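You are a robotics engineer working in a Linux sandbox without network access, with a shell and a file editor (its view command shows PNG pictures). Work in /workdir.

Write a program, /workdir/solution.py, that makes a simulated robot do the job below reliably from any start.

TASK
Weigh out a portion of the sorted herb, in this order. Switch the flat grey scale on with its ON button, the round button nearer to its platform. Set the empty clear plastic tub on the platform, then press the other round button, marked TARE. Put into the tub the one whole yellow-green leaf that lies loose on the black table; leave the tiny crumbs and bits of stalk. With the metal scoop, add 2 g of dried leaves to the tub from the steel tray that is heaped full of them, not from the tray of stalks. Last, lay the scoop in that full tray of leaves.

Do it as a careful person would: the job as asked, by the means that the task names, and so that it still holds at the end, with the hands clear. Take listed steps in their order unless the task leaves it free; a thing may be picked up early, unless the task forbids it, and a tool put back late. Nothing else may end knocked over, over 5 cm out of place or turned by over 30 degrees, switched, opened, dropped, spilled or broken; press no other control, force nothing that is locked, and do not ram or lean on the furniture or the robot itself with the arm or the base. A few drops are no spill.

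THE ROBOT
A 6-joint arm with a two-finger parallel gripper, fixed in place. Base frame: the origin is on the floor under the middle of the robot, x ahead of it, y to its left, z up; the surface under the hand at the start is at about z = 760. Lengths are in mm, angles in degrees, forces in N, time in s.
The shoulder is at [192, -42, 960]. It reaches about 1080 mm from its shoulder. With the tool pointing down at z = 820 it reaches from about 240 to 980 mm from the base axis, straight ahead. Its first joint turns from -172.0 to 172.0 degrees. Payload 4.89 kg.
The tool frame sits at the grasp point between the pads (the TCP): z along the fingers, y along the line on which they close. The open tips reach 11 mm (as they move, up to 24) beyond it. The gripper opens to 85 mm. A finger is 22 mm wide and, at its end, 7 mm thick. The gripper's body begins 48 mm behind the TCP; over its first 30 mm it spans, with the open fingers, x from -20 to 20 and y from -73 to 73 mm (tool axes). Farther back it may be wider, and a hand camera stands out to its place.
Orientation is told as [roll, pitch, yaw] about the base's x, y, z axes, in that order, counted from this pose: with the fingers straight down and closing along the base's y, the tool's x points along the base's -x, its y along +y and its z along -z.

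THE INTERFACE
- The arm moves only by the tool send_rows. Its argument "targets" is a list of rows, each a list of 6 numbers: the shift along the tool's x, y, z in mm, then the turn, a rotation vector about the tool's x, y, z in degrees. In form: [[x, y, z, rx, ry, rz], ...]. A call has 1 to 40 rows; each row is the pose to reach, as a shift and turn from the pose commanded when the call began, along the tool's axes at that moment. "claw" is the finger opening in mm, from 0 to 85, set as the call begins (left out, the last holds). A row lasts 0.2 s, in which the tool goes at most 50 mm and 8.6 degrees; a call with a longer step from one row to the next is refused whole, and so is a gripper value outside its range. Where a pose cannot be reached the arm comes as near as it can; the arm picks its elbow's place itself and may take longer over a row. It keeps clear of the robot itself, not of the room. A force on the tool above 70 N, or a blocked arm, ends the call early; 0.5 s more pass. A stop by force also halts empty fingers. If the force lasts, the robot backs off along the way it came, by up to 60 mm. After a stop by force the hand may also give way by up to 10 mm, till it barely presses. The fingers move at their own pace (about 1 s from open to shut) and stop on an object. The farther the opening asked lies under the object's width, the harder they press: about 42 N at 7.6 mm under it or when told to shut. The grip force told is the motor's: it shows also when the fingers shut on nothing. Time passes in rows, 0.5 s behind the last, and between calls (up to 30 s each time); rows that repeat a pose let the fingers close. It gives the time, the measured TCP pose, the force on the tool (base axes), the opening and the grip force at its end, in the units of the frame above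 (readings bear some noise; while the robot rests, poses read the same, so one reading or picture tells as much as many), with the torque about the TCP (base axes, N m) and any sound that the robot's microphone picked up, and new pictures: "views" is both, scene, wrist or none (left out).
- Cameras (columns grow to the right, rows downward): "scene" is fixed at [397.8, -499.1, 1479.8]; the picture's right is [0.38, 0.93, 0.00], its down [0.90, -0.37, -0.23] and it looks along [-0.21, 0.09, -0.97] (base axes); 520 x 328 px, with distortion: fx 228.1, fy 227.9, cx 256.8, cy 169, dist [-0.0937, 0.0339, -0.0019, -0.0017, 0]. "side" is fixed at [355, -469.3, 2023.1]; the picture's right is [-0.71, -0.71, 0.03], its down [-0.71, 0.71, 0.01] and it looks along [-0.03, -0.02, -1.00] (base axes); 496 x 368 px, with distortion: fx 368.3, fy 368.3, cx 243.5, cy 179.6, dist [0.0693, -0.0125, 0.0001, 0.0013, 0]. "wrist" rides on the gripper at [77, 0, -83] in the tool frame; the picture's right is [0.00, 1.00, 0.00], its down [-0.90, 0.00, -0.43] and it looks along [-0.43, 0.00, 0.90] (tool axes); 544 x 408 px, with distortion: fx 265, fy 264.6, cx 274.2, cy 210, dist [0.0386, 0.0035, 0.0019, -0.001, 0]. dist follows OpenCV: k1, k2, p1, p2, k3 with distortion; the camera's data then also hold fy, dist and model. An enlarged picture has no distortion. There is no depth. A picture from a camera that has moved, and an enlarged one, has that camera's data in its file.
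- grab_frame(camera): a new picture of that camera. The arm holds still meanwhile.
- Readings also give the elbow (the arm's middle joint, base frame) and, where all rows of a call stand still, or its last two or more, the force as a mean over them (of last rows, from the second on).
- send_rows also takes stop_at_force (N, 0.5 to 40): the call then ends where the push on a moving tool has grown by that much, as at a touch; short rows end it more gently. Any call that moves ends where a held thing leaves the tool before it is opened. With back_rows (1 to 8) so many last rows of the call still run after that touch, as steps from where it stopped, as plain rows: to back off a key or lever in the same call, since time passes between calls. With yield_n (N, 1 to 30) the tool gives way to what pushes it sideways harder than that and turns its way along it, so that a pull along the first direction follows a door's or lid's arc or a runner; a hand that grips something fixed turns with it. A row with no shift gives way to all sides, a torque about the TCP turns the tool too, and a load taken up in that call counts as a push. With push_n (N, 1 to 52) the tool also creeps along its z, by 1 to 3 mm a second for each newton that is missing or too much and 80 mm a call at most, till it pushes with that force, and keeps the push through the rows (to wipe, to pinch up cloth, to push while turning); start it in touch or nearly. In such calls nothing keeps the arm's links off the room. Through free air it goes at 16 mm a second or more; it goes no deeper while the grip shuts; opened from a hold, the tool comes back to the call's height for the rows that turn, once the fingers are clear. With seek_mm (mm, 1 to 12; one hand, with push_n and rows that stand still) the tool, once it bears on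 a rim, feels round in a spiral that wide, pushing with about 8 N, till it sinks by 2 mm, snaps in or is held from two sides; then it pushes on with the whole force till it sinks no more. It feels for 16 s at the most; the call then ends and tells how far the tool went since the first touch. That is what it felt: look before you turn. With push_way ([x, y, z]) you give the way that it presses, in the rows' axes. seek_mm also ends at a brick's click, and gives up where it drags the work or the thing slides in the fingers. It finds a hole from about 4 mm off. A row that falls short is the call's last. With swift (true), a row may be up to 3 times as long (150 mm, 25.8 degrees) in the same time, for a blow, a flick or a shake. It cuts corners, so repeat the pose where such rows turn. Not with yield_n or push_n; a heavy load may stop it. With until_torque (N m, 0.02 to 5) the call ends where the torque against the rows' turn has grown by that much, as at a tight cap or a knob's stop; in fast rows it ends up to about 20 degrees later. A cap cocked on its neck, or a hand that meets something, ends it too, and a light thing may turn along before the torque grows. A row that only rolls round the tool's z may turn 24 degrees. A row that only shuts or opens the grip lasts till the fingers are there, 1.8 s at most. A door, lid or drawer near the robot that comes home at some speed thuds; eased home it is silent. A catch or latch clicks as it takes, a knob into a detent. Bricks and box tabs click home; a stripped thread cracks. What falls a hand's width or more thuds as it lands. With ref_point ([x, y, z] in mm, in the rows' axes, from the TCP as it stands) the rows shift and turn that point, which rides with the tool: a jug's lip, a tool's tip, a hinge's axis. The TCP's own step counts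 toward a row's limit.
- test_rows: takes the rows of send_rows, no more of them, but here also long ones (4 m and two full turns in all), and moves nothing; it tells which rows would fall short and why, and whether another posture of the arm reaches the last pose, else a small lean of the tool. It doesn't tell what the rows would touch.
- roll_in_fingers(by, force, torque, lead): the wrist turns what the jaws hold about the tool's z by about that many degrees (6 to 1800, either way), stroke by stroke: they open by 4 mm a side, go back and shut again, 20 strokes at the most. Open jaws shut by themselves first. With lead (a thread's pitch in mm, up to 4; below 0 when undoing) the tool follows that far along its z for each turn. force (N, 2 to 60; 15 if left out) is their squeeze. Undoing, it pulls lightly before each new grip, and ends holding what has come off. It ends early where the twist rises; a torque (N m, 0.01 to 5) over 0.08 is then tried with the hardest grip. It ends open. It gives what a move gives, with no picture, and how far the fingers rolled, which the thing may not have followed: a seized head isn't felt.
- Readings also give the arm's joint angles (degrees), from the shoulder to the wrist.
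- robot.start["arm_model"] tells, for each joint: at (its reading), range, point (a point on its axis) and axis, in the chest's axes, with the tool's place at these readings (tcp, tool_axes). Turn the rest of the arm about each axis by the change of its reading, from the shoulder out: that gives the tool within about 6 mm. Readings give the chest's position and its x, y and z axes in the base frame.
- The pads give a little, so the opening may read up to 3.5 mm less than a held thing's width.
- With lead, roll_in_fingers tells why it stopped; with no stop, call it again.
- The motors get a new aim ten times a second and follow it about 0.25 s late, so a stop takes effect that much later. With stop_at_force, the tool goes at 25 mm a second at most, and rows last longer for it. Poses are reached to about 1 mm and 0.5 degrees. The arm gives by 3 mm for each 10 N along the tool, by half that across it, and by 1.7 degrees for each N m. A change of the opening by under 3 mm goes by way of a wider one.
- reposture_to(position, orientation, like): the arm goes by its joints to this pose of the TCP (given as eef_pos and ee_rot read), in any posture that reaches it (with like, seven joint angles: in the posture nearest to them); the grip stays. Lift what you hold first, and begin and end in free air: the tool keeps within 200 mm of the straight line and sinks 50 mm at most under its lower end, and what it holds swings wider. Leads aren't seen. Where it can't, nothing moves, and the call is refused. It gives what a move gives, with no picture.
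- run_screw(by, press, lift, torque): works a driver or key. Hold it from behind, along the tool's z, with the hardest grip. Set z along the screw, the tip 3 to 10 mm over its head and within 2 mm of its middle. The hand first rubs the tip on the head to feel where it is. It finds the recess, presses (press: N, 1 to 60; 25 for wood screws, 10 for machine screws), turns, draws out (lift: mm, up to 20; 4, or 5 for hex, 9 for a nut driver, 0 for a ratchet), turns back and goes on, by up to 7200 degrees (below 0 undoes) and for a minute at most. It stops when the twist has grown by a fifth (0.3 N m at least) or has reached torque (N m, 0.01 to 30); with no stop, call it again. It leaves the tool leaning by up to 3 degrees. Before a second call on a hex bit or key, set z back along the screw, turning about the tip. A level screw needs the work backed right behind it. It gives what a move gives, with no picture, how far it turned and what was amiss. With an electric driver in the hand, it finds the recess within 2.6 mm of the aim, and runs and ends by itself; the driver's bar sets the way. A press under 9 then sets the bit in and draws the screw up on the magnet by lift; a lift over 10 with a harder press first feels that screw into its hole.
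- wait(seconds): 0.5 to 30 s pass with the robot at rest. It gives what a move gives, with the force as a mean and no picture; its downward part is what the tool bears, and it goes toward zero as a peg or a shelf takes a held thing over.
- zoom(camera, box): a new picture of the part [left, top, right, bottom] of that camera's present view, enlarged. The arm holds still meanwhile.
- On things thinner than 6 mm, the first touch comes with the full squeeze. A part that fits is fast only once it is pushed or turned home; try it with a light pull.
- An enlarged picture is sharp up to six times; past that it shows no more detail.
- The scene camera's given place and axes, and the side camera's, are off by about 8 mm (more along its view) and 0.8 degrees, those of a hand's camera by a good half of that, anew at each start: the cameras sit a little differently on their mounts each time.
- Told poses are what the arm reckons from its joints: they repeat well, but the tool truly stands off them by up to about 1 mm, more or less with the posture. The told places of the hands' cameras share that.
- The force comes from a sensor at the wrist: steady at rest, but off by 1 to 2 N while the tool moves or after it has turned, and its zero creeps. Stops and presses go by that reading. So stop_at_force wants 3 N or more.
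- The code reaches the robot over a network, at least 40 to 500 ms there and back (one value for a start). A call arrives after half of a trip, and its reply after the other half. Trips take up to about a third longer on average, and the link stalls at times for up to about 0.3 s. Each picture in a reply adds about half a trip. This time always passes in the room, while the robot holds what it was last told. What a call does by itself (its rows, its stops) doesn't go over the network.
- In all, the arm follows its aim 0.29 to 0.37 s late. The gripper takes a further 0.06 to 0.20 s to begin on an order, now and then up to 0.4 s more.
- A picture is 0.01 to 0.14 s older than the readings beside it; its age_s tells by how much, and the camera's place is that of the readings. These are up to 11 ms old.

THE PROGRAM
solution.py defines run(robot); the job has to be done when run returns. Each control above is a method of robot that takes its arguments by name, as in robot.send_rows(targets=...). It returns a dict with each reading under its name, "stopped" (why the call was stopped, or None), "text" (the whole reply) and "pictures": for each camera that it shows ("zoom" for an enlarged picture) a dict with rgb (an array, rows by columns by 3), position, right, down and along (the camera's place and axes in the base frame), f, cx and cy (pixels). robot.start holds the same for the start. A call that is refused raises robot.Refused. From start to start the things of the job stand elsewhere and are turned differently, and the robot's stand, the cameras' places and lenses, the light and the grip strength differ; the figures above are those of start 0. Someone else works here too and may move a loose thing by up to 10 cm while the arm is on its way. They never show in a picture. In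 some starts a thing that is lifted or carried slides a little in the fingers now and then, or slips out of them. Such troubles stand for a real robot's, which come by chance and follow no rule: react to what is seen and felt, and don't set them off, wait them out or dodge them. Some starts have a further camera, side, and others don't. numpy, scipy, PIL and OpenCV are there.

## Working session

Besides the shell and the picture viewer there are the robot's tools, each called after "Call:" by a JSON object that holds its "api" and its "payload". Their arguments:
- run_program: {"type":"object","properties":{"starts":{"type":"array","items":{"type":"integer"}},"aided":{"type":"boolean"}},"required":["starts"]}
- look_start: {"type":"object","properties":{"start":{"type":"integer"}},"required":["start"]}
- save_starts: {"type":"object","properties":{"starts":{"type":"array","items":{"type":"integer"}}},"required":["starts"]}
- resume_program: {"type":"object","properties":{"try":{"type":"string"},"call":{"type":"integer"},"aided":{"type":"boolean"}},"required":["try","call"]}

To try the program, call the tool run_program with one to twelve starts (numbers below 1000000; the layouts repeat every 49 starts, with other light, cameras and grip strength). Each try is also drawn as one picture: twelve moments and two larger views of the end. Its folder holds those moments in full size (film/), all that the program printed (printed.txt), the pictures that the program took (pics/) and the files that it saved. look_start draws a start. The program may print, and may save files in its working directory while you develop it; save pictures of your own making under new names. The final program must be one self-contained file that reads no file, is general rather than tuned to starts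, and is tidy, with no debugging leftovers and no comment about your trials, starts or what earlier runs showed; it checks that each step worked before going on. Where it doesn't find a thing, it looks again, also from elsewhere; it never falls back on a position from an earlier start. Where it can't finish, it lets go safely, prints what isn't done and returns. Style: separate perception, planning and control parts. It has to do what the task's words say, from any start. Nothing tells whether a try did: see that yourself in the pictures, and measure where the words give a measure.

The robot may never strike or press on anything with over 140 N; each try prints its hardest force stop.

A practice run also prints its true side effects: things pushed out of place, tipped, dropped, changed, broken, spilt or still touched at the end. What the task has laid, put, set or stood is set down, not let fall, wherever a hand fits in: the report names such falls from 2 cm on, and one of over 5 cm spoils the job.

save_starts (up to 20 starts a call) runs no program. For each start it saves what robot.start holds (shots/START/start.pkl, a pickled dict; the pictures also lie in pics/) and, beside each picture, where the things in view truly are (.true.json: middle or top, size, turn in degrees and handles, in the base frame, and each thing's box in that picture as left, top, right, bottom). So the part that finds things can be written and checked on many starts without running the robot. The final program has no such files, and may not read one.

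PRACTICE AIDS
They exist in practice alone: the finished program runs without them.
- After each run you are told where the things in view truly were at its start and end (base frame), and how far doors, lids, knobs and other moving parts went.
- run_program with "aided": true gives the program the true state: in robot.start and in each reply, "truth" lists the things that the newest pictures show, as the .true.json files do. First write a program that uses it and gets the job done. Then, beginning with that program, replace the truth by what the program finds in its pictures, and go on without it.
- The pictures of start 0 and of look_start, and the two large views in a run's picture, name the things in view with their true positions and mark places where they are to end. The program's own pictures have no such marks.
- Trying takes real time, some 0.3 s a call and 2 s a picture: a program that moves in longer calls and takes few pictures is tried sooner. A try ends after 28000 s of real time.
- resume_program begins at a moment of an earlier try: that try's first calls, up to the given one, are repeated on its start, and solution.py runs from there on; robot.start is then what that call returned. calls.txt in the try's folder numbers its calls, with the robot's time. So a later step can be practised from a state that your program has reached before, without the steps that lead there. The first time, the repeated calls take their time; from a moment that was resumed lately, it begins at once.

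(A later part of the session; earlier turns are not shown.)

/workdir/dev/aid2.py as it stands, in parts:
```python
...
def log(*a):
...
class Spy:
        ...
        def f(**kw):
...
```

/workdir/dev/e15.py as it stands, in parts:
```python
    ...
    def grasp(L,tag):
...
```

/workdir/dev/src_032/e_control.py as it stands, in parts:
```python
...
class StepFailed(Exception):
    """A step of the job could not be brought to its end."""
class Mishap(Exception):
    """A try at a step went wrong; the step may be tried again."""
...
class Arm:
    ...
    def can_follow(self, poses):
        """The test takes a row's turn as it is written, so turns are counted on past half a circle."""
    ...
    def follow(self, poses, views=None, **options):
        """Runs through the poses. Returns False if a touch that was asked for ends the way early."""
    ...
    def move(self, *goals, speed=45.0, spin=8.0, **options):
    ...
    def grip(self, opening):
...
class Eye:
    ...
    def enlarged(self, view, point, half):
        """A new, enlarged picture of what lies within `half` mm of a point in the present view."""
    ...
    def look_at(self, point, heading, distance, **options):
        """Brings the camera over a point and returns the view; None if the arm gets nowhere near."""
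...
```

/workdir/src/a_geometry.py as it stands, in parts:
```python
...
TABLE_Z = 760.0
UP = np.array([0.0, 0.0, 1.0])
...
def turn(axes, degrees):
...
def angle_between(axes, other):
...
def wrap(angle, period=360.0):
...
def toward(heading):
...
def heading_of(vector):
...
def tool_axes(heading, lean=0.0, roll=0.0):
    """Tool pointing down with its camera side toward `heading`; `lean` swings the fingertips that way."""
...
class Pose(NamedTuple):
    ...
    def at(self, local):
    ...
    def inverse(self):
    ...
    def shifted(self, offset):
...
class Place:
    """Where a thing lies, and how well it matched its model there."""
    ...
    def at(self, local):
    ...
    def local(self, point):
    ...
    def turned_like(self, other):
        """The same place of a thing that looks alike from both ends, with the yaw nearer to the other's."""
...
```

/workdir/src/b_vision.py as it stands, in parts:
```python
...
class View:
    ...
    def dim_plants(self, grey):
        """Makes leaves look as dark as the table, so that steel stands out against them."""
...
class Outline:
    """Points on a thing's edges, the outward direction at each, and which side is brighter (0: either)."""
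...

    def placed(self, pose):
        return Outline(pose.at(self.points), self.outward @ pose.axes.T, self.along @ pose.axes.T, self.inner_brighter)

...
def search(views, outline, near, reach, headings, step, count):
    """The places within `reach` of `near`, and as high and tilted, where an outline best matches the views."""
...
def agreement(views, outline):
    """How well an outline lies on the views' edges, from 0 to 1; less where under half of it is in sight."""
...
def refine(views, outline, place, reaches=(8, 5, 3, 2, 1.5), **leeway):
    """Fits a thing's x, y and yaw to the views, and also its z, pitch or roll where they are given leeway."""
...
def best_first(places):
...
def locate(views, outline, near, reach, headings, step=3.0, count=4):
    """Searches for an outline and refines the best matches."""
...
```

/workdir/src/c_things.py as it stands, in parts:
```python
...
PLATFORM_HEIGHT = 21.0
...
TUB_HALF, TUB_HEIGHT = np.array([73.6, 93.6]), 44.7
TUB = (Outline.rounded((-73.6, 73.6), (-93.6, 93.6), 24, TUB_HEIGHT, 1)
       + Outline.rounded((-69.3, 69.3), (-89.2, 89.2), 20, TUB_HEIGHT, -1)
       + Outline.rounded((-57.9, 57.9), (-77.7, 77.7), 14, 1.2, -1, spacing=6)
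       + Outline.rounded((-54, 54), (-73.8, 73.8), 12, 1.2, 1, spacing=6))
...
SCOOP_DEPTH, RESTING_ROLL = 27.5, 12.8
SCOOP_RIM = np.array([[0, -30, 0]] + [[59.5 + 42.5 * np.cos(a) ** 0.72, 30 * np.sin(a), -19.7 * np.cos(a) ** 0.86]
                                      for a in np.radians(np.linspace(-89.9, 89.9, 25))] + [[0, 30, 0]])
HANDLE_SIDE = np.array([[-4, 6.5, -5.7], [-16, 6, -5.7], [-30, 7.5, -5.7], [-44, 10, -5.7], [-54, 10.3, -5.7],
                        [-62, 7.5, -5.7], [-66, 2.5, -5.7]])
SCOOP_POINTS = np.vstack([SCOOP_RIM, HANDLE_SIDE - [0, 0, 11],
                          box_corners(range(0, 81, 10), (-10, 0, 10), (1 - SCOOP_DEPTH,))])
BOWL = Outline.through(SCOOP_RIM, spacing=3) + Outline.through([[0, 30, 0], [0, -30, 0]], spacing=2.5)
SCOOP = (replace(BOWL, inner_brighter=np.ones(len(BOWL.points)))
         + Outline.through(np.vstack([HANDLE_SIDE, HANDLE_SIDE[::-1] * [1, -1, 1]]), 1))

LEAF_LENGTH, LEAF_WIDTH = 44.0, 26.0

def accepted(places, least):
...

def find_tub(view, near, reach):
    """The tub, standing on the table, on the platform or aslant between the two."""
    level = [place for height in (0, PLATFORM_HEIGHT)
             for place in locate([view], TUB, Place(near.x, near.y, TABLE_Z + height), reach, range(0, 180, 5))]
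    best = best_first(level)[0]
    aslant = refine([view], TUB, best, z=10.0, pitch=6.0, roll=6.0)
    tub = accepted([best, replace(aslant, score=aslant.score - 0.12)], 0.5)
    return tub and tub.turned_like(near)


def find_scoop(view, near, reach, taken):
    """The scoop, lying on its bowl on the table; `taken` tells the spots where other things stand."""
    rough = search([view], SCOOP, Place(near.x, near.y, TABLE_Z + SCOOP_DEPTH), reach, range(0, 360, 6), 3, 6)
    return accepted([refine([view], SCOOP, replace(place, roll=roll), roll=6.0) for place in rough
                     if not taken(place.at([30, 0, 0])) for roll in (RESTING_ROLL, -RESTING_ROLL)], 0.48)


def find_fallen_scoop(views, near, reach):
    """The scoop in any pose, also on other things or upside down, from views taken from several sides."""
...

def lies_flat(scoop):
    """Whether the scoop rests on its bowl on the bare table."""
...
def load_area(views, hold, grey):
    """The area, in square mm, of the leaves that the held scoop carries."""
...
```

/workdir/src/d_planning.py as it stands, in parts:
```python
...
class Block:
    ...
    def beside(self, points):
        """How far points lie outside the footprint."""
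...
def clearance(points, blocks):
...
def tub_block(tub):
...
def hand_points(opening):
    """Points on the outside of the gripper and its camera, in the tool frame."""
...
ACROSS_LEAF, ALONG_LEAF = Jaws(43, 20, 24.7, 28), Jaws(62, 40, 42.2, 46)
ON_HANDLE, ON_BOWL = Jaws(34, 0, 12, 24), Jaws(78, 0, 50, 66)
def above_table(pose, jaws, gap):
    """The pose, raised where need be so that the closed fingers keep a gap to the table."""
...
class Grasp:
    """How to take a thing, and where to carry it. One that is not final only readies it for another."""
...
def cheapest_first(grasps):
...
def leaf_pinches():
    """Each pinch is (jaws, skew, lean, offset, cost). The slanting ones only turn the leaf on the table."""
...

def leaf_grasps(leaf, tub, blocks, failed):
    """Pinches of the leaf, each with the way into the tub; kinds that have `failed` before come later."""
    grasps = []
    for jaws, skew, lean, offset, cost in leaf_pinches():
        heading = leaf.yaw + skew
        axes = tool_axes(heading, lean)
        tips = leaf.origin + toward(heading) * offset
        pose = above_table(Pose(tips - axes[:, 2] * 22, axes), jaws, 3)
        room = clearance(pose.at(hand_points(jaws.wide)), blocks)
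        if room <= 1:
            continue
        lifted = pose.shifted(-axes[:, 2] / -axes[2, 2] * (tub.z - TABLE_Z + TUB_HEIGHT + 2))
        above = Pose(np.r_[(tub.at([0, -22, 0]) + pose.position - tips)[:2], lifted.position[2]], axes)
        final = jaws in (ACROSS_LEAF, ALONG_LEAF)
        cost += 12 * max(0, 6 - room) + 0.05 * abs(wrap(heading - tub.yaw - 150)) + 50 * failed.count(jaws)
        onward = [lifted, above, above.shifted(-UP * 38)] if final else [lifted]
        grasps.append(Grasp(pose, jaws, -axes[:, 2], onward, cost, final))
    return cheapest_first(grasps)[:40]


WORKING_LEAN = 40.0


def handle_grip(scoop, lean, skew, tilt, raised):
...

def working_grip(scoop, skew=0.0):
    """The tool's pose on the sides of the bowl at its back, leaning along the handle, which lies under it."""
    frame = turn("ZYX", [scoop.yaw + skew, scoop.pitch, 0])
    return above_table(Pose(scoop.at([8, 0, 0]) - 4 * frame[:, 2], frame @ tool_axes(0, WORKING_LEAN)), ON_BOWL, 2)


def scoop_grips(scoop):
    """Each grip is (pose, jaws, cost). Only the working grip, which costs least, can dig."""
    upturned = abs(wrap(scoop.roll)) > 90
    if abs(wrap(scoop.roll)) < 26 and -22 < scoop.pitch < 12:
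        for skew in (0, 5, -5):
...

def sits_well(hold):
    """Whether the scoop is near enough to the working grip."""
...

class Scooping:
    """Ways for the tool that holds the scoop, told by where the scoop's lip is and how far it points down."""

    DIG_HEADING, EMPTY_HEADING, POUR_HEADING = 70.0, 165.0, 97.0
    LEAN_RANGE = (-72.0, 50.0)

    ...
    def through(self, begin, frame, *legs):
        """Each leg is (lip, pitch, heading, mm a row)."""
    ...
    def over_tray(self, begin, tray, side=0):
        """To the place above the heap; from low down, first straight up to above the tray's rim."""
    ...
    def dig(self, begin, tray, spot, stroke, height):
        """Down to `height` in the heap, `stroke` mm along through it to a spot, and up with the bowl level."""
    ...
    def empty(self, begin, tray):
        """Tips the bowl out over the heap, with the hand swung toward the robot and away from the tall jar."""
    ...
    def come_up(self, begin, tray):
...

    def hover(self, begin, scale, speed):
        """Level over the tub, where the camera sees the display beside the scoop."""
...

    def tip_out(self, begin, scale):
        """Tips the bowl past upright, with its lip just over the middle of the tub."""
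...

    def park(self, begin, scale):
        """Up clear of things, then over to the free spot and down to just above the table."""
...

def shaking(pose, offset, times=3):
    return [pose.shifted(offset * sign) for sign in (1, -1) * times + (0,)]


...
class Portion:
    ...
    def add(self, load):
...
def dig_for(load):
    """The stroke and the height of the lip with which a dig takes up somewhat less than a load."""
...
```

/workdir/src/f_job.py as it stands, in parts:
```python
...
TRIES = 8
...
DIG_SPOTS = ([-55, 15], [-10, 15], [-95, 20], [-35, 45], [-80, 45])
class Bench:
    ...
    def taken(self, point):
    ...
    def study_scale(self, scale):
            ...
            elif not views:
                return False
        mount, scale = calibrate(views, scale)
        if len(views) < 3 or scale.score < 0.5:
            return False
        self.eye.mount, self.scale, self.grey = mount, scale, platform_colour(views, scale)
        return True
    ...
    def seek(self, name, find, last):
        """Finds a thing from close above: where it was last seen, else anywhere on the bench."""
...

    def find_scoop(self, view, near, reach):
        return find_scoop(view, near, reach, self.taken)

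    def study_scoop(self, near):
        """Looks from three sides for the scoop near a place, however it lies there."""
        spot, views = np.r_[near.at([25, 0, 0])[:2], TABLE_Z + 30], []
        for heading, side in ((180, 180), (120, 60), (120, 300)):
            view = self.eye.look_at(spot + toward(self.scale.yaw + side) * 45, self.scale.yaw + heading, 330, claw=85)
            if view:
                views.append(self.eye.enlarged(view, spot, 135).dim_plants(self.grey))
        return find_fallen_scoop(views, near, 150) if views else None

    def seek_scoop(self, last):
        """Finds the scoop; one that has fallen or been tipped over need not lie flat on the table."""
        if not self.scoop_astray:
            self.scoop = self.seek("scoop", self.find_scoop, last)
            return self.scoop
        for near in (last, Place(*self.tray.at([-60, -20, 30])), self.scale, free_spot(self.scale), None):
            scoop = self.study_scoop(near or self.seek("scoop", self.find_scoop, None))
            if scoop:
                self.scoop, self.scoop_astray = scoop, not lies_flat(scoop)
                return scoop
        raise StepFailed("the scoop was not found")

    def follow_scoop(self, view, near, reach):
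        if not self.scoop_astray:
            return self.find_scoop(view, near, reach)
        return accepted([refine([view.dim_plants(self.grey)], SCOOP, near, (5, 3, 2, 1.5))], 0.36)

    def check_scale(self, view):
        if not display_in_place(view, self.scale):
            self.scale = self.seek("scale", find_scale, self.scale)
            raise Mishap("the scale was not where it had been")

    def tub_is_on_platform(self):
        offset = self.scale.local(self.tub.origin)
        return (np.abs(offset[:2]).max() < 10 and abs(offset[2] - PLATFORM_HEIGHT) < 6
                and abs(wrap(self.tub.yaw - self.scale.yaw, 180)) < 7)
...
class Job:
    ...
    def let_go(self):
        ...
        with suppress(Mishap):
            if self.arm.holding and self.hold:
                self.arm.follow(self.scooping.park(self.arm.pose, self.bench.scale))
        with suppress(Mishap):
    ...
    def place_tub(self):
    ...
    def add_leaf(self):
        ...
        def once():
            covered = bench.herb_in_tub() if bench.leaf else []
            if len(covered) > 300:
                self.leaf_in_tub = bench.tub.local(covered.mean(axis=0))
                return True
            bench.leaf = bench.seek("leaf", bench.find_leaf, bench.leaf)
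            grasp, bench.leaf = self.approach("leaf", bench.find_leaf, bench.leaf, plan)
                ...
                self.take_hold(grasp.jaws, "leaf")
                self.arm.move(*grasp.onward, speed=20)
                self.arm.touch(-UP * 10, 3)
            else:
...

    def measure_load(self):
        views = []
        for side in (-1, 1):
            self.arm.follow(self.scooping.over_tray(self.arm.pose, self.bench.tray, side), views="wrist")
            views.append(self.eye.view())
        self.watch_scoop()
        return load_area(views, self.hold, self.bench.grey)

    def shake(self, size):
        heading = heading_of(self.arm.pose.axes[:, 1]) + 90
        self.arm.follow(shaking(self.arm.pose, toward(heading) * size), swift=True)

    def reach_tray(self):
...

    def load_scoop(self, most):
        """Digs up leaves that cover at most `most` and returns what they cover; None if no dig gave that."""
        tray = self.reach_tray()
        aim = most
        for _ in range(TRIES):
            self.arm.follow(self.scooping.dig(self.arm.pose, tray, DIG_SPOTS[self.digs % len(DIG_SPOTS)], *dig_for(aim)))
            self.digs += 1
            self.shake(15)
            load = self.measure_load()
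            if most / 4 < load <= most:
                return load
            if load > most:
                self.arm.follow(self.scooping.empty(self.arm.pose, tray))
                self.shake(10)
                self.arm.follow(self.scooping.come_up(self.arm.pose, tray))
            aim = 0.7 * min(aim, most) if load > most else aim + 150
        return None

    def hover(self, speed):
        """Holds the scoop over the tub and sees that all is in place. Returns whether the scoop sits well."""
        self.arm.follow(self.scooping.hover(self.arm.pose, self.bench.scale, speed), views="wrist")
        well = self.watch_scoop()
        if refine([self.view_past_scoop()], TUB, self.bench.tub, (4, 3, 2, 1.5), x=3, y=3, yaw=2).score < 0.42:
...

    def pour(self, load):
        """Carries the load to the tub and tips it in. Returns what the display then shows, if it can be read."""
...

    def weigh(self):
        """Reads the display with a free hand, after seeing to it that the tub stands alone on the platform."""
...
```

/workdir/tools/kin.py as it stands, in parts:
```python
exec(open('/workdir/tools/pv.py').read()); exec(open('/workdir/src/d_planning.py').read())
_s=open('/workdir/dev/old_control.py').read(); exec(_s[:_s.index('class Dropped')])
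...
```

```bash
cd /workdir && python3 - <<'EOF'
def edit(p,*pairs):
    s=open(p).read()
    for a,b in pairs:
        if isinstance(a,tuple):
            i=s.index(a[0]); j=s.index(a[1],i); s=s[:i]+b+s[j:]
        else:
            assert a in s,a
            s=s.replace(a,b)
    open(p,'w').write(s)
open('tools/ed.py','w').write('''def edit(p,*pairs):
    p='/workdir/src/'+p; s=open(p).read()
    for a,b in pairs:
        if isinstance(a,tuple):
            i=s.index(a[0]); j=s.index(a[1],i) if a[1] else len(s); s=s[:i]+b+s[j:]
        else:
            assert a in s,a
            s=s.replace(a,b)
    open(p,'w').write(s)
''')
edit('src/b_vision.py',('''    def placed(self, pose):
        return Outline(pose''','''    def part(self, chosen):
        return Outline(*(values[chosen] for values in vars(self).values()))

    def placed(self, pose):
        return Outline(pose'''))
edit('src/c_things.py',
(('BOWL = Outline.through','LEAF_LENGTH, LEAF'),'''BOWL = Outline.through(SCOOP_RIM, spacing=3) + Outline.through([[0, 30, 0], [0, -30, 0]], spacing=2.5)
SCOOP = BOWL + Outline.through(np.vstack([HANDLE_SIDE, HANDLE_SIDE[::-1] * [1, -1, 1]]))
SCOOP_ON_TABLE = replace(SCOOP, inner_brighter=np.ones(len(SCOOP.points)))

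'''),
('''    rough = search([view], SCOOP, Place(near.x, near.y, TABLE_Z + SCOOP_DEPTH), reach, range(0, 360, 6), 3, 6)
    return accepted([refine([view], SCOOP, replace(place, roll=roll), roll=6.0) for place in rough
''','''    near = Place(near.x, near.y, TABLE_Z + SCOOP_DEPTH)
    rough = search([view], SCOOP_ON_TABLE, near, reach, range(0, 360, 6), 3, 6)
    return accepted([refine([view], SCOOP_ON_TABLE, replace(place, roll=roll), roll=6.0) for place in rough
'''),
(('def find_fallen_scoop','def lies_flat'),'''def judge_scoop(views, place):
    """Scores a place by all parts of the outline together, so that two straight edges do not pass for a scoop."""
    x, y, _ = SCOOP.points.T
    side, handle = (x > 1) & (x < 70), x < -1
    parts = (x >= 70, np.abs(x) <= 1, side & (y > 0), side & (y < 0), handle & (y > 0), handle & (y <= 0))
    scores = np.array([agreement(views, SCOOP.part(part).placed(place.pose)) for part in parts])
    sunk = place.at(SCOOP_POINTS)[:, 2].min() < TABLE_Z - 7
    return replace(place, score=0.0 if sunk else float(np.exp(np.log(scores + 0.05).mean()) - 0.05))


def find_fallen_scoop(views, near, reach):
    """The likeliest pose of the scoop, also on other things or upside down, from views from several sides."""
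    def both_ways_up(places):
        return [judge_scoop(views, refine(views, SCOOP, replace(place, roll=roll), z=12, pitch=12, roll=15))
                for place in places for roll in (0, 180)]

    levels = ((8, 3), (28, 3), (48, 3), (68, 3), (45, 22), (62, 22), (80, 22), (30, -15), (50, -15))
    fits = both_ways_up([near] + [
        place for (height, pitch), outline in product(levels, (SCOOP, SCOOP_ON_TABLE))
        for place in search(views, outline, Place(near.x, near.y, TABLE_Z + height, pitch=pitch), reach,
                            range(0, 360, 6), 3, 2)])
    best = best_first(fits)[0]
    fits += both_ways_up(Place(*best.at([along, 0, 0]) + UP * up, best.yaw, best.pitch + tilt)
                         for along, up, tilt in product((-6, 6), (-7, 7), (-7, 7)))
    return accepted(fits, 0.36)


'''),
(('def find_tub','def find_scoop'),'''def find_tub(view, near, reach):
    """The tub, standing on the table, on the platform or aslant between the two."""
    level = [place for height in (0, PLATFORM_HEIGHT)
             for place in locate([view], TUB, Place(near.x, near.y, TABLE_Z + height), reach, range(0, 180, 5))]
    best = best_first(level)[0]
    aslant = [refine([view], TUB, replace(best, z=TABLE_Z + 14, pitch=pitch, roll=roll), z=8, pitch=6, roll=6)
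              for pitch, roll in ((0, 0), (11, 0), (-11, 0), (0, 10), (0, -10))]
    tub = accepted([best] + [replace(place, score=place.score - 0.08) for place in aslant], 0.48)
    return tub and tub.turned_like(near)


'''))
edit('src/d_planning.py',
(('def leaf_grasps','WORKING_LEAN = '),'''def leaf_grasps(leaf, tub, blocks, failed):
    """Pinches of the leaf, each with the way into the tub; kinds that have `failed` before come later."""
    away = toward(heading_of(leaf.origin - tub.origin)) * (20 if tub_block(tub).beside(leaf.origin) < 40 else 0)
    over_rim = tub.z - TABLE_Z + TUB_HEIGHT + 10
    grasps = []
    for jaws, skew, lean, offset, cost in leaf_pinches():
        heading = leaf.yaw + skew
        axes, spot = tool_axes(heading, lean), leaf.origin + toward(heading) * offset
        pose = above_table(Pose(spot - axes @ [-0.35 * lean, 0, 22], axes), jaws, 3)
        room = clearance(pose.at(hand_points(jaws.wide)), blocks)
        if room <= 1:
            continue
        onward = [pose.shifted(away + UP * 15), pose.shifted(away + UP * over_rim)]
        final = jaws in (ACROSS_LEAF, ALONG_LEAF)
        if final:
            across = (tub.at([0, -22, 0]) - spot) * [1, 1, 0]
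            onward += [pose.shifted(across + UP * over_rim), pose.shifted(across + UP * (over_rim - 46))]
        cost += 12 * max(0, 6 - room) + 0.05 * abs(wrap(heading - tub.yaw - 150)) + 50 * failed.count(jaws)
        grasps.append(Grasp(pose, jaws, -axes[:, 2], onward, cost, final))
    return cheapest_first(grasps)[:40]


'''),
('WORKING_LEAN = 40.0','WORKING_LEAN = 42.0'),
(('def working_grip','def scoop_grips'),'''def working_grip(scoop, skew=0.0):
    """The tool's pose square on the rims at the back of the bowl, leaning along the handle, which lies under it."""
    frame = turn("ZYX", [scoop.yaw + skew, scoop.pitch, np.clip(wrap(scoop.roll), -15, 15)])
    return above_table(Pose(scoop.at([11, 0, -3]), frame @ tool_axes(0, WORKING_LEAN)), ON_BOWL, 1.5)


'''),
('if abs(wrap(scoop.roll)) < 26 and -22 < scoop.pitch < 12:','if abs(wrap(scoop.roll)) < 23 and -22 < scoop.pitch < 10:'),
(('def sits_well','class Scooping'),'''def points_ahead(hold):
    """Whether the scoop points away from the hand's camera side and is right side up, as in the working grip."""
    return angle_between(hold.axes, turn("y", -WORKING_LEAN) @ turn("x", 180)) < 70


def sits_well(hold):
    """Whether the scoop is near enough to the working grip. One that has rolled far would soon spring out."""
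    roll, pitch, yaw = Rotation.from_matrix(hold.axes).as_euler("xyz", degrees=True)
    gripped_at = hold.inverse.position
    return abs(wrap(roll - 180)) < 20 and 18 < -pitch < 56 and abs(yaw) < 12 and gripped_at[0] > 0 and gripped_at[2] < 12


'''),
('''    DIG_HEADING, EMPTY_HEADING, POUR_HEADING = 70.0, 165.0, 97.0
''','''    DIG_HEADING, EMPTY_HEADING = 70.0, 165.0
    POUR_HEADINGS = (115.0, 130.0, 100.0)
'''),
(('    def tip_out','    def park'),'''    def tip_out(self, begin, scale, heading):
        """Tips the bowl past upright, with its lip just over the middle of the tub."""
        return self.through(begin, scale, ([0, 12, 88], 35, heading, 22), ([0, 7, 72], 65, heading, 22),
                            ([0, 0, 72], 112, heading, 22))

    def tip_back(self, begin, scale, heading):
        return self.through(begin, scale, ([0, 12, 92], 45, heading, 25))

'''),
('''def shaking(pose, offset, times=3):
    return [pose.shifted(offset * sign) for sign in (1, -1) * times + (0,)]
''','''def shaking(pose, size):
    """To and fro along the level line in which the scoop points."""
    offset = toward(heading_of(pose.axes[:, 1]) + 90) * size
    return [pose.shifted(offset * sign) for sign in (1, -1, 1, -1, 1, -1, 0)]
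'''))
edit('src/f_job.py',
(('    def study_scoop','    def check_scale'),'''    def study_scoop(self, near):
        """Looks from three sides for the scoop near a place, however it lies there."""
        for half, reach in ((190, 170), (125, 70)):
            spot, views = np.r_[near.at([20, 0, 0])[:2], TABLE_Z + 30], []
            for heading, side in ((180, 180), (120, 60), (120, 300)):
                view = self.eye.look_at(spot + toward(self.scale.yaw + side) * 45, self.scale.yaw + heading, 330,
                                        claw=85)
                if view:
                    views.append(self.eye.enlarged(view, spot, half).dim_plants(self.grey))
            near = find_fallen_scoop(views, near, reach) if views else None
            if near is None:
                return None
        return accepted([near], 0.48)

    def seek_scoop(self, last):
        """Finds the scoop; one that has fallen or been tipped over need not lie flat on the table."""
        if not self.scoop_astray:
            with suppress(StepFailed):
                self.scoop = self.seek("scoop", self.find_scoop, last)
                return self.scoop
        spots = ([0, 0, 0], [100, 200, 0], [220, 290, 0], [-80, 280, 0], [0, -190, 0], [230, 40, 0], [-200, 80, 0])
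        places = sorted((Place(*self.scale.at(spot)) for spot in spots), key=(last or self.scale).distance)
        for near in [last] * bool(last) + places:
            scoop = self.study_scoop(near)
            if scoop:
                self.scoop, self.scoop_astray = scoop, not lies_flat(scoop) or self.taken(scoop.origin)
                return scoop
        raise StepFailed("the scoop was not found")

    def follow_scoop(self, view, near, reach):
        seen = None if self.scoop_astray else self.find_scoop(view, near, reach)
        return seen or accepted([refine([view.dim_plants(self.grey)], SCOOP, near, (5, 3, 2, 1.5))], 0.45)

'''),
('''            if self.arm.holding and self.hold:
''','''            if self.arm.holding and self.hold and points_ahead(self.hold):
'''),
('''            covered = bench.herb_in_tub() if bench.leaf else []
            if len(covered) > 300:
                self.leaf_in_tub = bench.tub.local(covered.mean(axis=0))
                return True
''','''            if failed:
                self.place_tub()
                covered = bench.herb_in_tub()
                if len(covered) > 300:
                    self.leaf_in_tub = bench.tub.local(covered.mean(axis=0))
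                    return True
'''),
('''                self.arm.move(*grasp.onward, speed=20)
''','''                self.arm.move(*grasp.onward[:2], speed=15)
                self.arm.move(*grasp.onward[2:], speed=20)
'''),
('''        heading = heading_of(self.arm.pose.axes[:, 1]) + 90
        self.arm.follow(shaking(self.arm.pose, toward(heading) * size), swift=True)
''','''        self.arm.follow(shaking(self.arm.pose, size), swift=True)
'''),
(('    def measure_load','    def shake'),'''    def measure_load(self):
        """The area of the leaves on the scoop, and whether the scoop still sits well."""
        views = []
        for side in (-1, 1):
            self.arm.follow(self.scooping.over_tray(self.arm.pose, self.bench.tray, side), views="wrist")
            views.append(self.eye.view())
        well = self.watch_scoop()
        return load_area(views, self.hold, self.bench.grey), well

'''),
(('    def load_scoop','    def hover'),'''    def load_scoop(self, most):
        """Digs up leaves that cover at most `most` and returns what they cover; None if no dig gave that."""
        tray = self.reach_tray()
        aim = most
        for _ in range(TRIES):
            spot = DIG_SPOTS[self.digs % len(DIG_SPOTS)]
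            self.digs += 1
            self.arm.follow(self.scooping.dig(self.arm.pose, tray, spot, *dig_for(aim)))
            self.shake(15)
            load, well = self.measure_load()
            if well and most / 4 < load <= most:
                return load
            if load > most or not well:
                self.arm.follow(self.scooping.empty(self.arm.pose, tray))
                self.shake(10)
                self.arm.follow(self.scooping.come_up(self.arm.pose, tray))
            if not well:
                raise Mishap("the scoop has slid in the fingers")
            aim = 0.7 * min(aim, most) if load > most else aim + 150
        return None

'''),
(('    def pour','    def weigh'),'''    def pouring_way(self):
        """The first heading at which the arm can tip the scoop and shake it, and the way there."""
        for heading in Scooping.POUR_HEADINGS:
            way = self.scooping.tip_out(self.arm.pose, self.bench.scale, heading)
            if self.arm.can_follow(way[::-3][::-1] + shaking(way[-1], 16)[:2]):
                return heading, way
        raise StepFailed("the arm cannot tip the scoop over the tub")

    def pour(self, load):
        """Carries the load to the tub and tips it in. Returns what the display then shows, if it can be read."""
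        self.hover(35)
        heading, way = self.pouring_way()
        self.portion.add(load)
        self.arm.follow(way)
        self.shake(10)
        self.arm.follow(self.scooping.tip_back(self.arm.pose, self.bench.scale, heading))
        well = self.hover(25)
        shown = self.bench.reading_in(self.eye.view())
        if not well:
            self.let_go()
        return shown

'''),
('''            return False

        self.attempt(once)

    def lay_scoop''','''            return False

        self.attempt(once, 2 * TRIES)

    def lay_scoop'''))
EOF
sed -i 's/^FREE=.*/FREE=SCOOP/' tools/t_fall2.py; cat > tools/t_fall3.py <<'EOF'
exec(open('/workdir/tools/t_fall2.py').read().split('def cands')[0])
def one(c):
    vs,near,_=load(c); t=time.time(); p=find_fallen_scoop(vs,near,150); return p,time.time()-t
if __name__=='__main__':
    with Pool(2) as pool: res=pool.map(one,CASES)
    for c,(p,t) in zip(CASES,res): print(c,'%.0fs'%t,p and 'z%.0f p%.0f r%.0f s%.2f'%(p.z-760,p.pitch,wrap(p.roll),p.score))
EOF
OMP_NUM_THREADS=1 python3 tools/t_fall3.py; ./build.sh aid2 r3
```

```text
('033_start9', 9) 6s z73 p13 r1 s0.62
('033_start1', 21) 6s z53 p25 r-179 s0.61
('025_start0', 2) 6s z39 p13 r175 s0.65
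('025_start0', 20) 6s z53 p-4 r-0 s0.44
('025_start3', 16) 6s z17 p-3 r-172 s0.38
('025_start7', 26) 6s z57 p-2 r8 s0.67
('025_start7', 29) 6s z59 p10 r-166 s0.40
('025_start35', 3) 6s z53 p-9 r-12 s0.62
('033_start1', 0) 6s z26 p-2 r-16 s0.67
('033_start1', 3) 6s z55 p15 r-10 s0.57
('025_start7', 0) 6s z58 p20 r8 s0.58
('025_start3', 3) 6s z57 p9 r-10 s0.62
('025_start7', 12) 6s z59 p11 r-8 s0.66
('033_start9', 12) 6s z45 p3 r-5 s0.36
('033_start1', 27) 6s z90 p33 r174 s0.45
('033_start1', 30) 6s z43 p-2 r-6 s0.41
1888 solution.py
```

Call:
{"api": "run_program", "payload": {"starts": [26,7,35,0,9,1], "aided": true}}

```text
start 26: the program ran to its end; ended at 727 s after 391 calls; force stops 0; side effects: none; picture: runs/035_start26/film.png
truly, at the start (base frame, mm): scale power button middle [226.0, -529.0, 777.0], slid to -0.0 (shut 0.0, open 2.0); weighing tub middle [33.0, -650.0, 782.0], turned 175.0 degrees; scale platform top [305.0, -588.0, 781.0], turned -135.0 degrees; scale tare button middle [210.0, -514.0, 777.0], slid to -0.0 (shut 0.0, open 2.0); stemmed leaf middle [348.0, -469.0, 763.0], turned 124.0 degrees; tea scoop middle [424.0, -297.0, 777.0], turned -47.0 degrees; herb tray middle [697.0, -563.0, 782.0], turned -135.0 degrees; herb tray top [697.0, -563.0, 763.0], turned -135.0 degrees
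truly, at the end (base frame, mm): scale power button middle [226.0, -529.0, 777.0], slid to -0.0 (shut 0.0, open 2.0); weighing tub middle [304.0, -586.0, 803.0], turned 135.0 degrees; scale platform top [305.0, -588.0, 781.0], turned -135.0 degrees; scale tare button middle [210.0, -514.0, 777.0], slid to -0.0 (shut 0.0, open 2.0); stemmed leaf middle [342.0, -482.0, 763.0], turned 81.0 degrees; tea scoop middle [424.0, -297.0, 777.0], turned -47.0 degrees; herb tray middle [697.0, -563.0, 782.0], turned -135.0 degrees; herb tray top [697.0, -563.0, 763.0], turned -135.0 degrees; kitchen scale middle [283.0, -566.0, 770.0], turned -135.0 degrees; leaf crumb middle [332.0, -728.0, 761.0], turned -125.0 degrees; stalk end middle [425.0, -569.0, 761.0], turned 15.0 degrees; small screw lid middle [120.0, -884.0, 767.0], turned -135.0 degrees; stalk tray middle [552.0, -743.0, 782.0], turned -135.0 degrees
truly, parts that move: scale power button slides from 0 (shut) to 2 (open) mm: -0 at the start, -0 to 1.2 on the way, -0 at the end; scale tare button slides from 0 (shut) to 2 (open) mm: -0 at the start, -0 to 1.2 on the way, -0 at the end
Stopped: there is no way to grip the leaf. Not done: putting the whole leaf into the tub; adding 2 g of dried leaves; laying the scoop in the tray; checking the portion at the end.
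area -638

start 7: the program ran to its end; ended at 393 s after 217 calls; force stops 0; side effects: none; picture: runs/035_start7/film.png
truly, at the start (base frame, mm): scale power button middle [584.0, -265.0, 777.0], slid to -0.0 (shut 0.0, open 2.0); weighing tub middle [524.0, -568.0, 782.0], turned -118.0 degrees; scale platform top [681.0, -250.0, 781.0], turned -90.0 degrees; scale tare button middle [562.0, -265.0, 777.0], slid to -0.0 (shut 0.0, open 2.0); stemmed leaf middle [573.0, -134.0, 763.0], turned -165.0 degrees; tea scoop middle [617.0, 23.0, 777.0], turned 150.0 degrees; herb tray middle [941.0, 44.0, 782.0], turned -90.0 degrees; herb tray top [941.0, 44.0, 763.0], turned -90.0 degrees; kitchen scale middle [650.0, -250.0, 770.0], turned -90.0 degrees
truly, at the end (base frame, mm): scale power button middle [584.0, -265.0, 777.0], slid to -0.0 (shut 0.0, open 2.0); weighing tub middle [683.0, -252.0, 803.0], turned 179.0 degrees; scale platform top [681.0, -250.0, 781.0], turned -90.0 degrees; scale tare button middle [562.0, -265.0, 777.0], slid to -0.0 (shut 0.0, open 2.0); stemmed leaf middle [683.0, -274.0, 787.0], turned -164.0 degrees; tea scoop middle [926.0, 41.0, 792.0], turned -151.0 degrees; herb tray middle [941.0, 44.0, 782.0], turned -90.0 degrees; herb tray top [941.0, 44.0, 763.0], turned -90.0 degrees; kitchen scale middle [650.0, -250.0, 770.0], turned -90.0 degrees; leaf crumb middle [800.0, -330.0, 761.0], turned -80.0 degrees; stalk end middle [752.0, -152.0, 761.0], turned 60.0 degrees; small screw lid middle [760.0, -590.0, 767.0], turned -90.0 degrees; stalk tray middle [966.0, -185.0, 782.0], turned -90.0 degrees; open packing jar middle [825.0, -665.0, 812.0], turned -75.0 degrees; syrup pump middle [1003.0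, -580.0, 924.0], slid to -0.0 (shut 0.0, open 13.0)
truly, parts that move: scale power button slides from 0 (shut) to 2 (open) mm: -0 at the start, -0 to 1.2 on the way, -0 at the end; scale tare button slides from 0 (shut) to 2 (open) mm: -0 at the start, -0 to 1.2 on the way, -0 at the end; syrup pump slides from 0 (shut) to 13 (open) mm: -0 at the start, -0 to -0 on the way, -0 at the end
Done: the leaf and 2 g of dried leaves are in the tub, and the scoop lies in the tray.
1454 =0 853 =0 672 =0 792 =2 area 3232

start 35: the program ran to its end; ended at 744 s after 380 calls; force stops 0; side effects: none; picture: runs/035_start35/film.png
truly, at the start (base frame, mm): scale power button middle [584.0, -315.0, 777.0], slid to -0.0 (shut 0.0, open 2.0); weighing tub middle [533.0, -573.0, 782.0], turned 60.0 degrees; scale platform top [681.0, -300.0, 781.0], turned -90.0 degrees; scale tare button middle [562.0, -315.0, 777.0], slid to -0.0 (shut 0.0, open 2.0); stemmed leaf middle [705.0, -177.0, 763.0], turned 18.0 degrees; tea scoop middle [666.0, -28.0, 777.0], turned 71.0 degrees; herb tray middle [941.0, -6.0, 782.0], turned -90.0 degrees; herb tray top [941.0, -6.0, 763.0], turned -90.0 degrees; stalk end middle [739.0, -8.0, 761.0], turned -55.0 degrees; stalk end middle [752.0, -202.0, 761.0], turned 60.0 degrees; kitchen scale middle [650.0, -300.0, 770.0], turned -90.0 degrees; stalk end middle [740.0, 164.0, 761.0], turned 10.0 degrees; leaf jar middle [888.0, 241.0, 886.0], turned -78.0 degrees; stalk tray middle [966.0, -235.0, 782.0], turned -90.0 degrees
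truly, at the end (base frame, mm): scale power button middle [584.0, -315.0, 777.0], slid to -0.0 (shut 0.0, open 2.0); weighing tub middle [681.0, -300.0, 803.0], turned 1.0 degrees; scale platform top [681.0, -300.0, 781.0], turned -90.0 degrees; scale tare button middle [562.0, -315.0, 777.0], slid to -0.0 (shut 0.0, open 2.0); stemmed leaf middle [682.0, -321.0, 787.0], turned 67.0 degrees; tea scoop middle [926.0, -5.0, 792.0], turned -151.0 degrees; herb tray middle [941.0, -6.0, 782.0], turned -90.0 degrees; herb tray top [941.0, -6.0, 763.0], turned -90.0 degrees; kitchen scale middle [650.0, -300.0, 770.0], turned -90.0 degrees; leaf crumb middle [800.0, -380.0, 761.0], turned -80.0 degrees; stalk end middle [752.0, -202.0, 761.0], turned 60.0 degrees; small screw lid middle [760.0, -640.0, 767.0], turned -90.0 degrees; stalk tray middle [966.0, -235.0, 782.0], turned -90.0 degrees; open packing jar middle [825.0, -715.0, 812.0], turned -75.0 degrees; syrup pump middle [1003.0, -630.0, 924.0], slid to -0.0 (shut 0.0, open 13.0)
truly, parts that move: scale power button slides from 0 (shut) to 2 (open) mm: -0 at the start, -0 to 1.3 on the way, -0 at the end; scale tare button slides from 0 (shut) to 2 (open) mm: -0 at the start, -0 to 1.3 on the way, -0 at the end; syrup pump slides from 0 (shut) to 13 (open) mm: -0 at the start, -0 to -0 on the way, -0 at the end
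Done: the leaf and 2 g of dried leaves are in the tub, and the scoop lies in the tray.
506 956 =0 939 =0 1531 1513 41 905 =0 718 459 =2 area 2785

start 0: the program ran to its end; ended at 704 s after 313 calls; force stops 0; side effects: none; picture: runs/035_start0/film.png
truly, at the start (base frame, mm): scale power button middle [190.0, -564.0, 777.0], slid to -0.0 (shut 0.0, open 2.0); weighing tub middle [-13.0, -790.0, 782.0], turned -51.0 degrees; scale platform top [269.0, -623.0, 781.0], turned -135.0 degrees; scale tare button middle [175.0, -549.0, 777.0], slid to -0.0 (shut 0.0, open 2.0); stemmed leaf middle [353.0, -508.0, 763.0], turned -1.0 degrees; tea scoop middle [479.0, -139.0, 777.0], turned -102.0 degrees; herb tray middle [661.0, -599.0, 782.0], turned -135.0 degrees; herb tray top [661.0, -599.0, 763.0], turned -135.0 degrees; kitchen scale middle [247.0, -601.0, 770.0], turned -135.0 degrees
truly, at the end (base frame, mm): scale power button middle [190.0, -564.0, 777.0], slid to -0.0 (shut 0.0, open 2.0); weighing tub middle [270.0, -623.0, 803.0], turned -46.0 degrees; scale platform top [269.0, -623.0, 781.0], turned -135.0 degrees; scale tare button middle [175.0, -549.0, 777.0], slid to -0.0 (shut 0.0, open 2.0); stemmed leaf middle [249.0, -634.0, 787.0], turned -7.0 degrees; tea scoop middle [655.0, -593.0, 789.0], turned 163.0 degrees; herb tray middle [661.0, -599.0, 782.0], turned -135.0 degrees; herb tray top [661.0, -599.0, 763.0], turned -135.0 degrees; kitchen scale middle [247.0, -601.0, 770.0], turned -135.0 degrees; leaf crumb middle [297.0, -764.0, 761.0], turned -125.0 degrees; stalk end middle [389.0, -604.0, 761.0], turned 15.0 degrees; small screw lid middle [85.0, -919.0, 767.0], turned -135.0 degrees; stalk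 tray middle [517.0, -779.0, 782.0], turned -135.0 degrees; open packing jar middle [78.0, -1018.0, 812.0], turned -120.0 degrees; syrup pump middle [264.0, -1084.0, 924.0], slid to -0.0 (shut 0.0, open 13.0)
truly, parts that move: scale power button slides from 0 (shut) to 2 (open) mm: -0 at the start, -0 to 1.2 on the way, -0 at the end; scale tare button slides from 0 (shut) to 2 (open) mm: -0 at the start, -0 to 1.2 on the way, -0 at the end; syrup pump slides from 0 (shut) to 13 (open) mm: -0 at the start, -0 to -0 on the way, -0 at the end
Done: the leaf and 2 g of dried leaves are in the tub, and the scoop lies in the tray.
983 =0 1449 263 2330 1727 443 =0 1146 564 =0 872 =2 area 2839

start 9: the program ran to its end; ended at 1118 s after 569 calls; force stops 0; side effects: none; picture: runs/035_start9/film.png
truly, at the start (base frame, mm): scale power button middle [190.0, -564.0, 777.0], slid to -0.0 (shut 0.0, open 2.0); weighing tub middle [15.0, -675.0, 782.0], turned 72.0 degrees; scale platform top [270.0, -623.0, 781.0], turned -135.0 degrees; scale tare button middle [175.0, -549.0, 777.0], slid to -0.0 (shut 0.0, open 2.0); stemmed leaf middle [494.0, -275.0, 763.0], turned -171.0 degrees; tea scoop middle [562.0, -179.0, 777.0], turned 134.0 degrees; herb tray middle [661.0, -599.0, 782.0], turned -135.0 degrees; herb tray top [661.0, -599.0, 763.0], turned -135.0 degrees; kitchen scale middle [248.0, -601.0, 770.0], turned -135.0 degrees
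truly, at the end (base frame, mm): scale power button middle [190.0, -564.0, 777.0], slid to -0.0 (shut 0.0, open 2.0); weighing tub middle [269.0, -625.0, 803.0], turned 135.0 degrees; scale platform top [270.0, -623.0, 781.0], turned -135.0 degrees; scale tare button middle [175.0, -549.0, 777.0], slid to -0.0 (shut 0.0, open 2.0); stemmed leaf middle [243.0, -695.0, 787.0], turned 149.0 degrees; tea scoop middle [648.0, -588.0, 790.0], turned 162.0 degrees; herb tray middle [661.0, -599.0, 782.0], turned -135.0 degrees; herb tray top [661.0, -599.0, 763.0], turned -135.0 degrees; kitchen scale middle [248.0, -601.0, 770.0], turned -135.0 degrees; leaf crumb middle [297.0, -764.0, 761.0], turned -125.0 degrees; stalk end middle [389.0, -604.0, 761.0], turned 15.0 degrees; small screw lid middle [85.0, -919.0, 767.0], turned -135.0 degrees; stalk tray middle [517.0, -779.0, 782.0], turned -135.0 degrees; open packing jar middle [78.0, -1018.0, 812.0], turned -120.0 degrees; syrup pump middle [264.0, -1084.0, 924.0], slid to -0.0 (shut 0.0, open 13.0)
truly, parts that move: scale power button slides from 0 (shut) to 2 (open) mm: -0 at the start, -0 to 1.3 on the way, -0 at the end; scale tare button slides from 0 (shut) to 2 (open) mm: -0 at the start, -0 to 1.3 on the way, -0 at the end; syrup pump slides from 0 (shut) to 13 (open) mm: -0 at the start, -0 to -0 on the way, -0 at the end
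Done: the leaf and 2 g of dried leaves are in the tub, and the scoop lies in the tray.
1312 =0 1479 807 =0 1147 1239 908 =0 839 =0 430 =0 1017 1219 856 =0 972 904 =0 841 area 2816

start 1: the program ran to its end; ended at 295 s after 156 calls; force stops 0; side effects: none; picture: runs/035_start1/film.png
truly, at the start (base frame, mm): scale power button middle [484.0, -315.0, 777.0], slid to -0.0 (shut 0.0, open 2.0); weighing tub middle [484.0, -551.0, 782.0], turned 96.0 degrees; scale platform top [581.0, -300.0, 781.0], turned -90.0 degrees; scale tare button middle [462.0, -315.0, 777.0], slid to -0.0 (shut 0.0, open 2.0); stemmed leaf middle [605.0, -164.0, 763.0], turned -108.0 degrees; tea scoop middle [438.0, -159.0, 777.0], turned -4.0 degrees; herb tray middle [841.0, -6.0, 782.0], turned -90.0 degrees; herb tray top [841.0, -6.0, 763.0], turned -90.0 degrees; kitchen scale middle [550.0, -300.0, 770.0], turned -90.0 degrees; small screw lid middle [660.0, -640.0, 767.0], turned -90.0 degrees
truly, at the end (base frame, mm): scale power button middle [484.0, -315.0, 777.0], slid to -0.0 (shut 0.0, open 2.0); weighing tub middle [583.0, -300.0, 803.0], turned 179.0 degrees; scale platform top [581.0, -300.0, 781.0], turned -90.0 degrees; scale tare button middle [462.0, -315.0, 777.0], slid to -0.0 (shut 0.0, open 2.0); stemmed leaf middle [584.0, -321.0, 787.0], turned -106.0 degrees; tea scoop middle [825.0, -9.0, 790.0], turned -150.0 degrees; herb tray middle [841.0, -6.0, 782.0], turned -90.0 degrees; herb tray top [841.0, -6.0, 763.0], turned -90.0 degrees; kitchen scale middle [550.0, -300.0, 770.0], turned -90.0 degrees; leaf crumb middle [700.0, -380.0, 761.0], turned -80.0 degrees; stalk end middle [652.0, -202.0, 761.0], turned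 60.0 degrees; small screw lid middle [660.0, -640.0, 767.0], turned -90.0 degrees; stalk tray middle [866.0, -235.0, 782.0], turned -90.0 degrees; open packing jar middle [725.0, -715.0, 812.0], turned -75.0 degrees; syrup pump middle [903.0, -630.0, 924.0], slid to -0.0 (shut 0.0, open 13.0)
truly, parts that move: scale power button slides from 0 (shut) to 2 (open) mm: -0 at the start, -0 to 1.2 on the way, -0 at the end; scale tare button slides from 0 (shut) to 2 (open) mm: -0 at the start, -0 to 1.2 on the way, -0 at the end; syrup pump slides from 0 (shut) to 13 (open) mm: -0 at the start, -0 to -0 on the way, -0 at the end
Done: the leaf and 2 g of dried leaves are in the tub, and the scoop lies in the tray.
1116 =0 1092 =2 area 2238
```

```bash
cd /workdir; python3 tools/holds.py 035; cat > tools/leaf.sh <<'EOF'
#!/bin/sh
for r in "$@"; do echo == $r; sed -n '/> add_leaf/,/> add_herb/p' /workdir/runs/$r/log.txt | python3 -c "
import sys,re
o=''
for l in sys.stdin:
    m=re.search(r'close_in = .Grasp.Pose\[(.*?)\]\[(.*?)\] c(\d+) f(\w).*P\((.*?),(.*?),.*? y(\S+)',l)
    if m:
        e=[float(x) for x in m.group(2).split(',')]; sk=(e[2]-float(m.group(7))+90)%180-90
        o+='\n (%s,%s y%s) skew %.0f lean %.0f c%s %s:'%(m.group(5),m.group(6),m.group(7),sk,e[1],m.group(3),m.group(4))
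    m=re.search(r'grip = (\S+)',l)
    if m: o+=' '+m.group(1)
    if 'MISHAP' in l: o+=' M-'+l.split()[5]
print(o[1:])"; done
EOF
chmod +x tools/leaf.sh; tools/leaf.sh 035_start26 035_start35 035_start0; cat > tools/herb.sh <<'EOF'
#!/bin/sh
for r in "$@"; do echo == $r; sed -n '/> add_herb/,$p' /workdir/runs/$r/log.txt | python3 -c "
import sys,re
o=''
for l in sys.stdin:
    m=re.search(r'scoop_in_hand = Pose\[.*?\]\[(.*?)\]',l)
    if m: e=[float(x) for x in m.group(1).split(',')]; o+=' %.0f/%.0f'%(e[0]%360-180,-e[1])
    if 'scoop_in_hand = None' in l: o+=' ?'
    m=re.search(r'close_in = .* c(\d+) f(\w)',l)
    if m: o+='\n'+l.split()[0]+' GRASP c%s%s'%m.groups()
    m=re.search(r'(load_area|read_display) = (\S+)',l)
    if m: o+=' %s%s'%({'l':'L','r':'='}[m.group(1)[0]],m.group(2).split('.')[0])
    m=re.search(r'study_scoop = (.*)',l)
    if m: o+=' '+m.group(1)
    for k in ('pour','take_back','turn_scoop_over','lay_scoop','close_in tub'):
        if '> '+k in l: o+=' >'+k
    if 'MISHAP' in l: o+=' M['+l[7:40].strip()+']'
print(o[1:])"; done
EOF
chmod +x tools/herb.sh; tools/herb.sh 035_start9 035_start35 035_start0 035_start7
```

```text
035_start0 t7:9 l25:8 s59:124 s60:106 s60:88
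035_start1 t7:8 l26:7 s59:85
035_start26 t7:9 l40:0 l27:0 l27:0 l27:0 l27:0 l27:0 l27:-1 l27:0 l27:0 l27:0 l27:0 l27:0 l27:0 l27:0 l27:-1
035_start35 t7:8 l44:1! l40:0 l20:0 l20:0 l26:-1 l44:7 s59:11 s59:224! s60:49
035_start7 t7:8 l44:7 s60:13 s59:152
035_start9 t7:8 l26:10 s59:7 s59:110 s59:136 s59:221! s85:45 t72:83 s30:51
== 035_start26
 (348,-464 y-58) skew -82 lean 0 c84 T: 40.00 M-get 54.00
 (342,-471 y-86) skew -40 lean 0 c189 F: 27.20 37.30
 (343,-472 y-92) skew -40 lean 15 c254 F: 26.80 36.70
 (343,-473 y-94) skew -40 lean 15 c304 F: 27.20 37.30
 (343,-473 y-95) skew -40 lean 15 c355 F: 27.20 37.30
 (343,-474 y-95) skew -40 lean 15 c410 F: 26.80 36.70
 (343,-475 y-98) skew -40 lean 15 c462 F: 27.20 37.30
 (343,-475 y-96) skew -40 lean 0 c512 F: 26.80 36.70
 (344,-476 y-101) skew -40 lean 15 c559 F: 27.20 37.30
 (343,-476 y-98) skew -40 lean 0 c612 F: 27.20 37.30
 (343,-476 y-97) skew -40 lean 0 c662 F: 27.20 37.30
 (343,-477 y-98) skew -40 lean 0 c712 F: 26.80 36.70
 (344,-477 y-102) skew -40 lean 15 c768 F: 26.80 36.70
 (344,-477 y-99) skew -40 lean 0 c805 F: 27.20 37.30
 (344,-477 y-99) skew -40 lean 0 c862 F: 26.80 36.70 85.10
== 035_start35
 (708,-174 y22) skew 82 lean 0 c82 T: 44.50 M-slipped 53.60
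 (709,-162 y24) skew 82 lean 0 c113 T: 40.00 M-get 54.10
 (710,-162 y23) skew 12 lean -20 c66 T: 19.50 M-get 33.60
 (710,-162 y25) skew 12 lean -20 c116 T: 20.30 M-get 34.40
 (711,-161 y27) skew 55 lean 0 c154 F: 26.40 36.50
 (710,-125 y71) skew 90 lean 0 c145 T: 44.50 54.70
== 035_start0
 (356,-506 y-2) skew 12 lean -10 c28 T: 25.20 35.70
== 035_start9
187s GRASP c195F
219s GRASP c0T 1/42 4/41 1/36 L1311 >pour 1/36 2/36 =0 3/36 8/36 L1479 4/31 L807 >pour 6/26 6/26 =0
354s GRASP c0T 3/42 6/42 7/41 L1146 5/40 L1238 6/39 L907 >pour 12/36 18/35 =0 18/35 17/36 L839 >pour 18/36 28/35 =0
513s GRASP c0T 4/42 5/36 13/35 L430 >pour 13/35 14/33 =0 12/32 7/29 L1016 12/28 L1219 17/27 L856 >pour 18/28 17/30 =0 16/29 17/30 L972 19/30 L903 >pour 19/30 19/30 =0 19/30 18/29 L841 >pour 19/29 M[what the fingers held slipped out] P(138,-758,60 y41 p6 r2 s0.65) P(138,-758,60 y41 p6 r2 s0.66) P(146,-765,59 y43 p6 r15 s0.66) M[a pose was out of reach] P(141,-755,59 y44 p8 r-12 s0.67)
896s GRASP c0T 8/34 >close_in tub =2 >lay_scoop P(431,-395,27 y45 p-1 r12 s0.67)
1057s GRASP c0T -2/43 -2/43 P(633,-583,38 y342 p-4 r1 s0.71) =2
== 035_start35
338s GRASP c150F
373s GRASP c0T 1/43 2/43 2/44 L505 1/45 L956 >pour 3/41 3/42 =0 4/40 4/41 L939 >pour 2/37 2/37 =0 0/37 2/37 L1530 3/30 L1512 6/28 L41 8/20 L904 >pour 12/25 13/26 =0 16/26 17/18 L717 M[the scoop has slid in the fingers] M[what the fingers held slipped out] P(616,6,26 y139 p-1 r-16 s0.65) =0
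651s GRASP c0T -0/42 0/42 -1/42 L459 >pour -2/42 -2/42 =2 >lay_scoop -2/42 P(911,-11,44 y30 p-4 r2 s0.74) =2
== 035_start0
198s GRASP c0T 0/42 1/42 3/38 L983 >pour -3/37 -4/33 =0 -3/33 -7/25 L1449 -6/18 L262 -7/11 L2329 M[the scoop has slid in the fingers] =0
423s GRASP c0T -1/40 8/38 9/40 L1727 13/37 L442 >pour 9/36 7/32 =0 4/30 ? L1146 M[the scoop has slid in the fingers] =0
564s GRASP c0T -1/41 -2/41 -2/41 L564 >pour -3/38 -2/39 =0 -5/38 -5/35 L872 >pour -4/37 -3/36 =2 >lay_scoop -3/36 P(639,-585,37 y343 p-6 r-2 s0.73) =2
== 035_start7
159s GRASP c160F
196s GRASP c0T -0/42 2/42 -0/42 L1454 >pour -0/42 -1/43 =0 1/42 -4/40 L853 >pour -0/42 -1/43 =0 -0/42 -1/42 L672 >pour -0/42 -1/42 =0 0/41 -3/38 L791 >pour -4/37 -0/41 =2 >lay_scoop -0/41 P(912,35,38 y29 p-7 r-2 s0.76) =2
```

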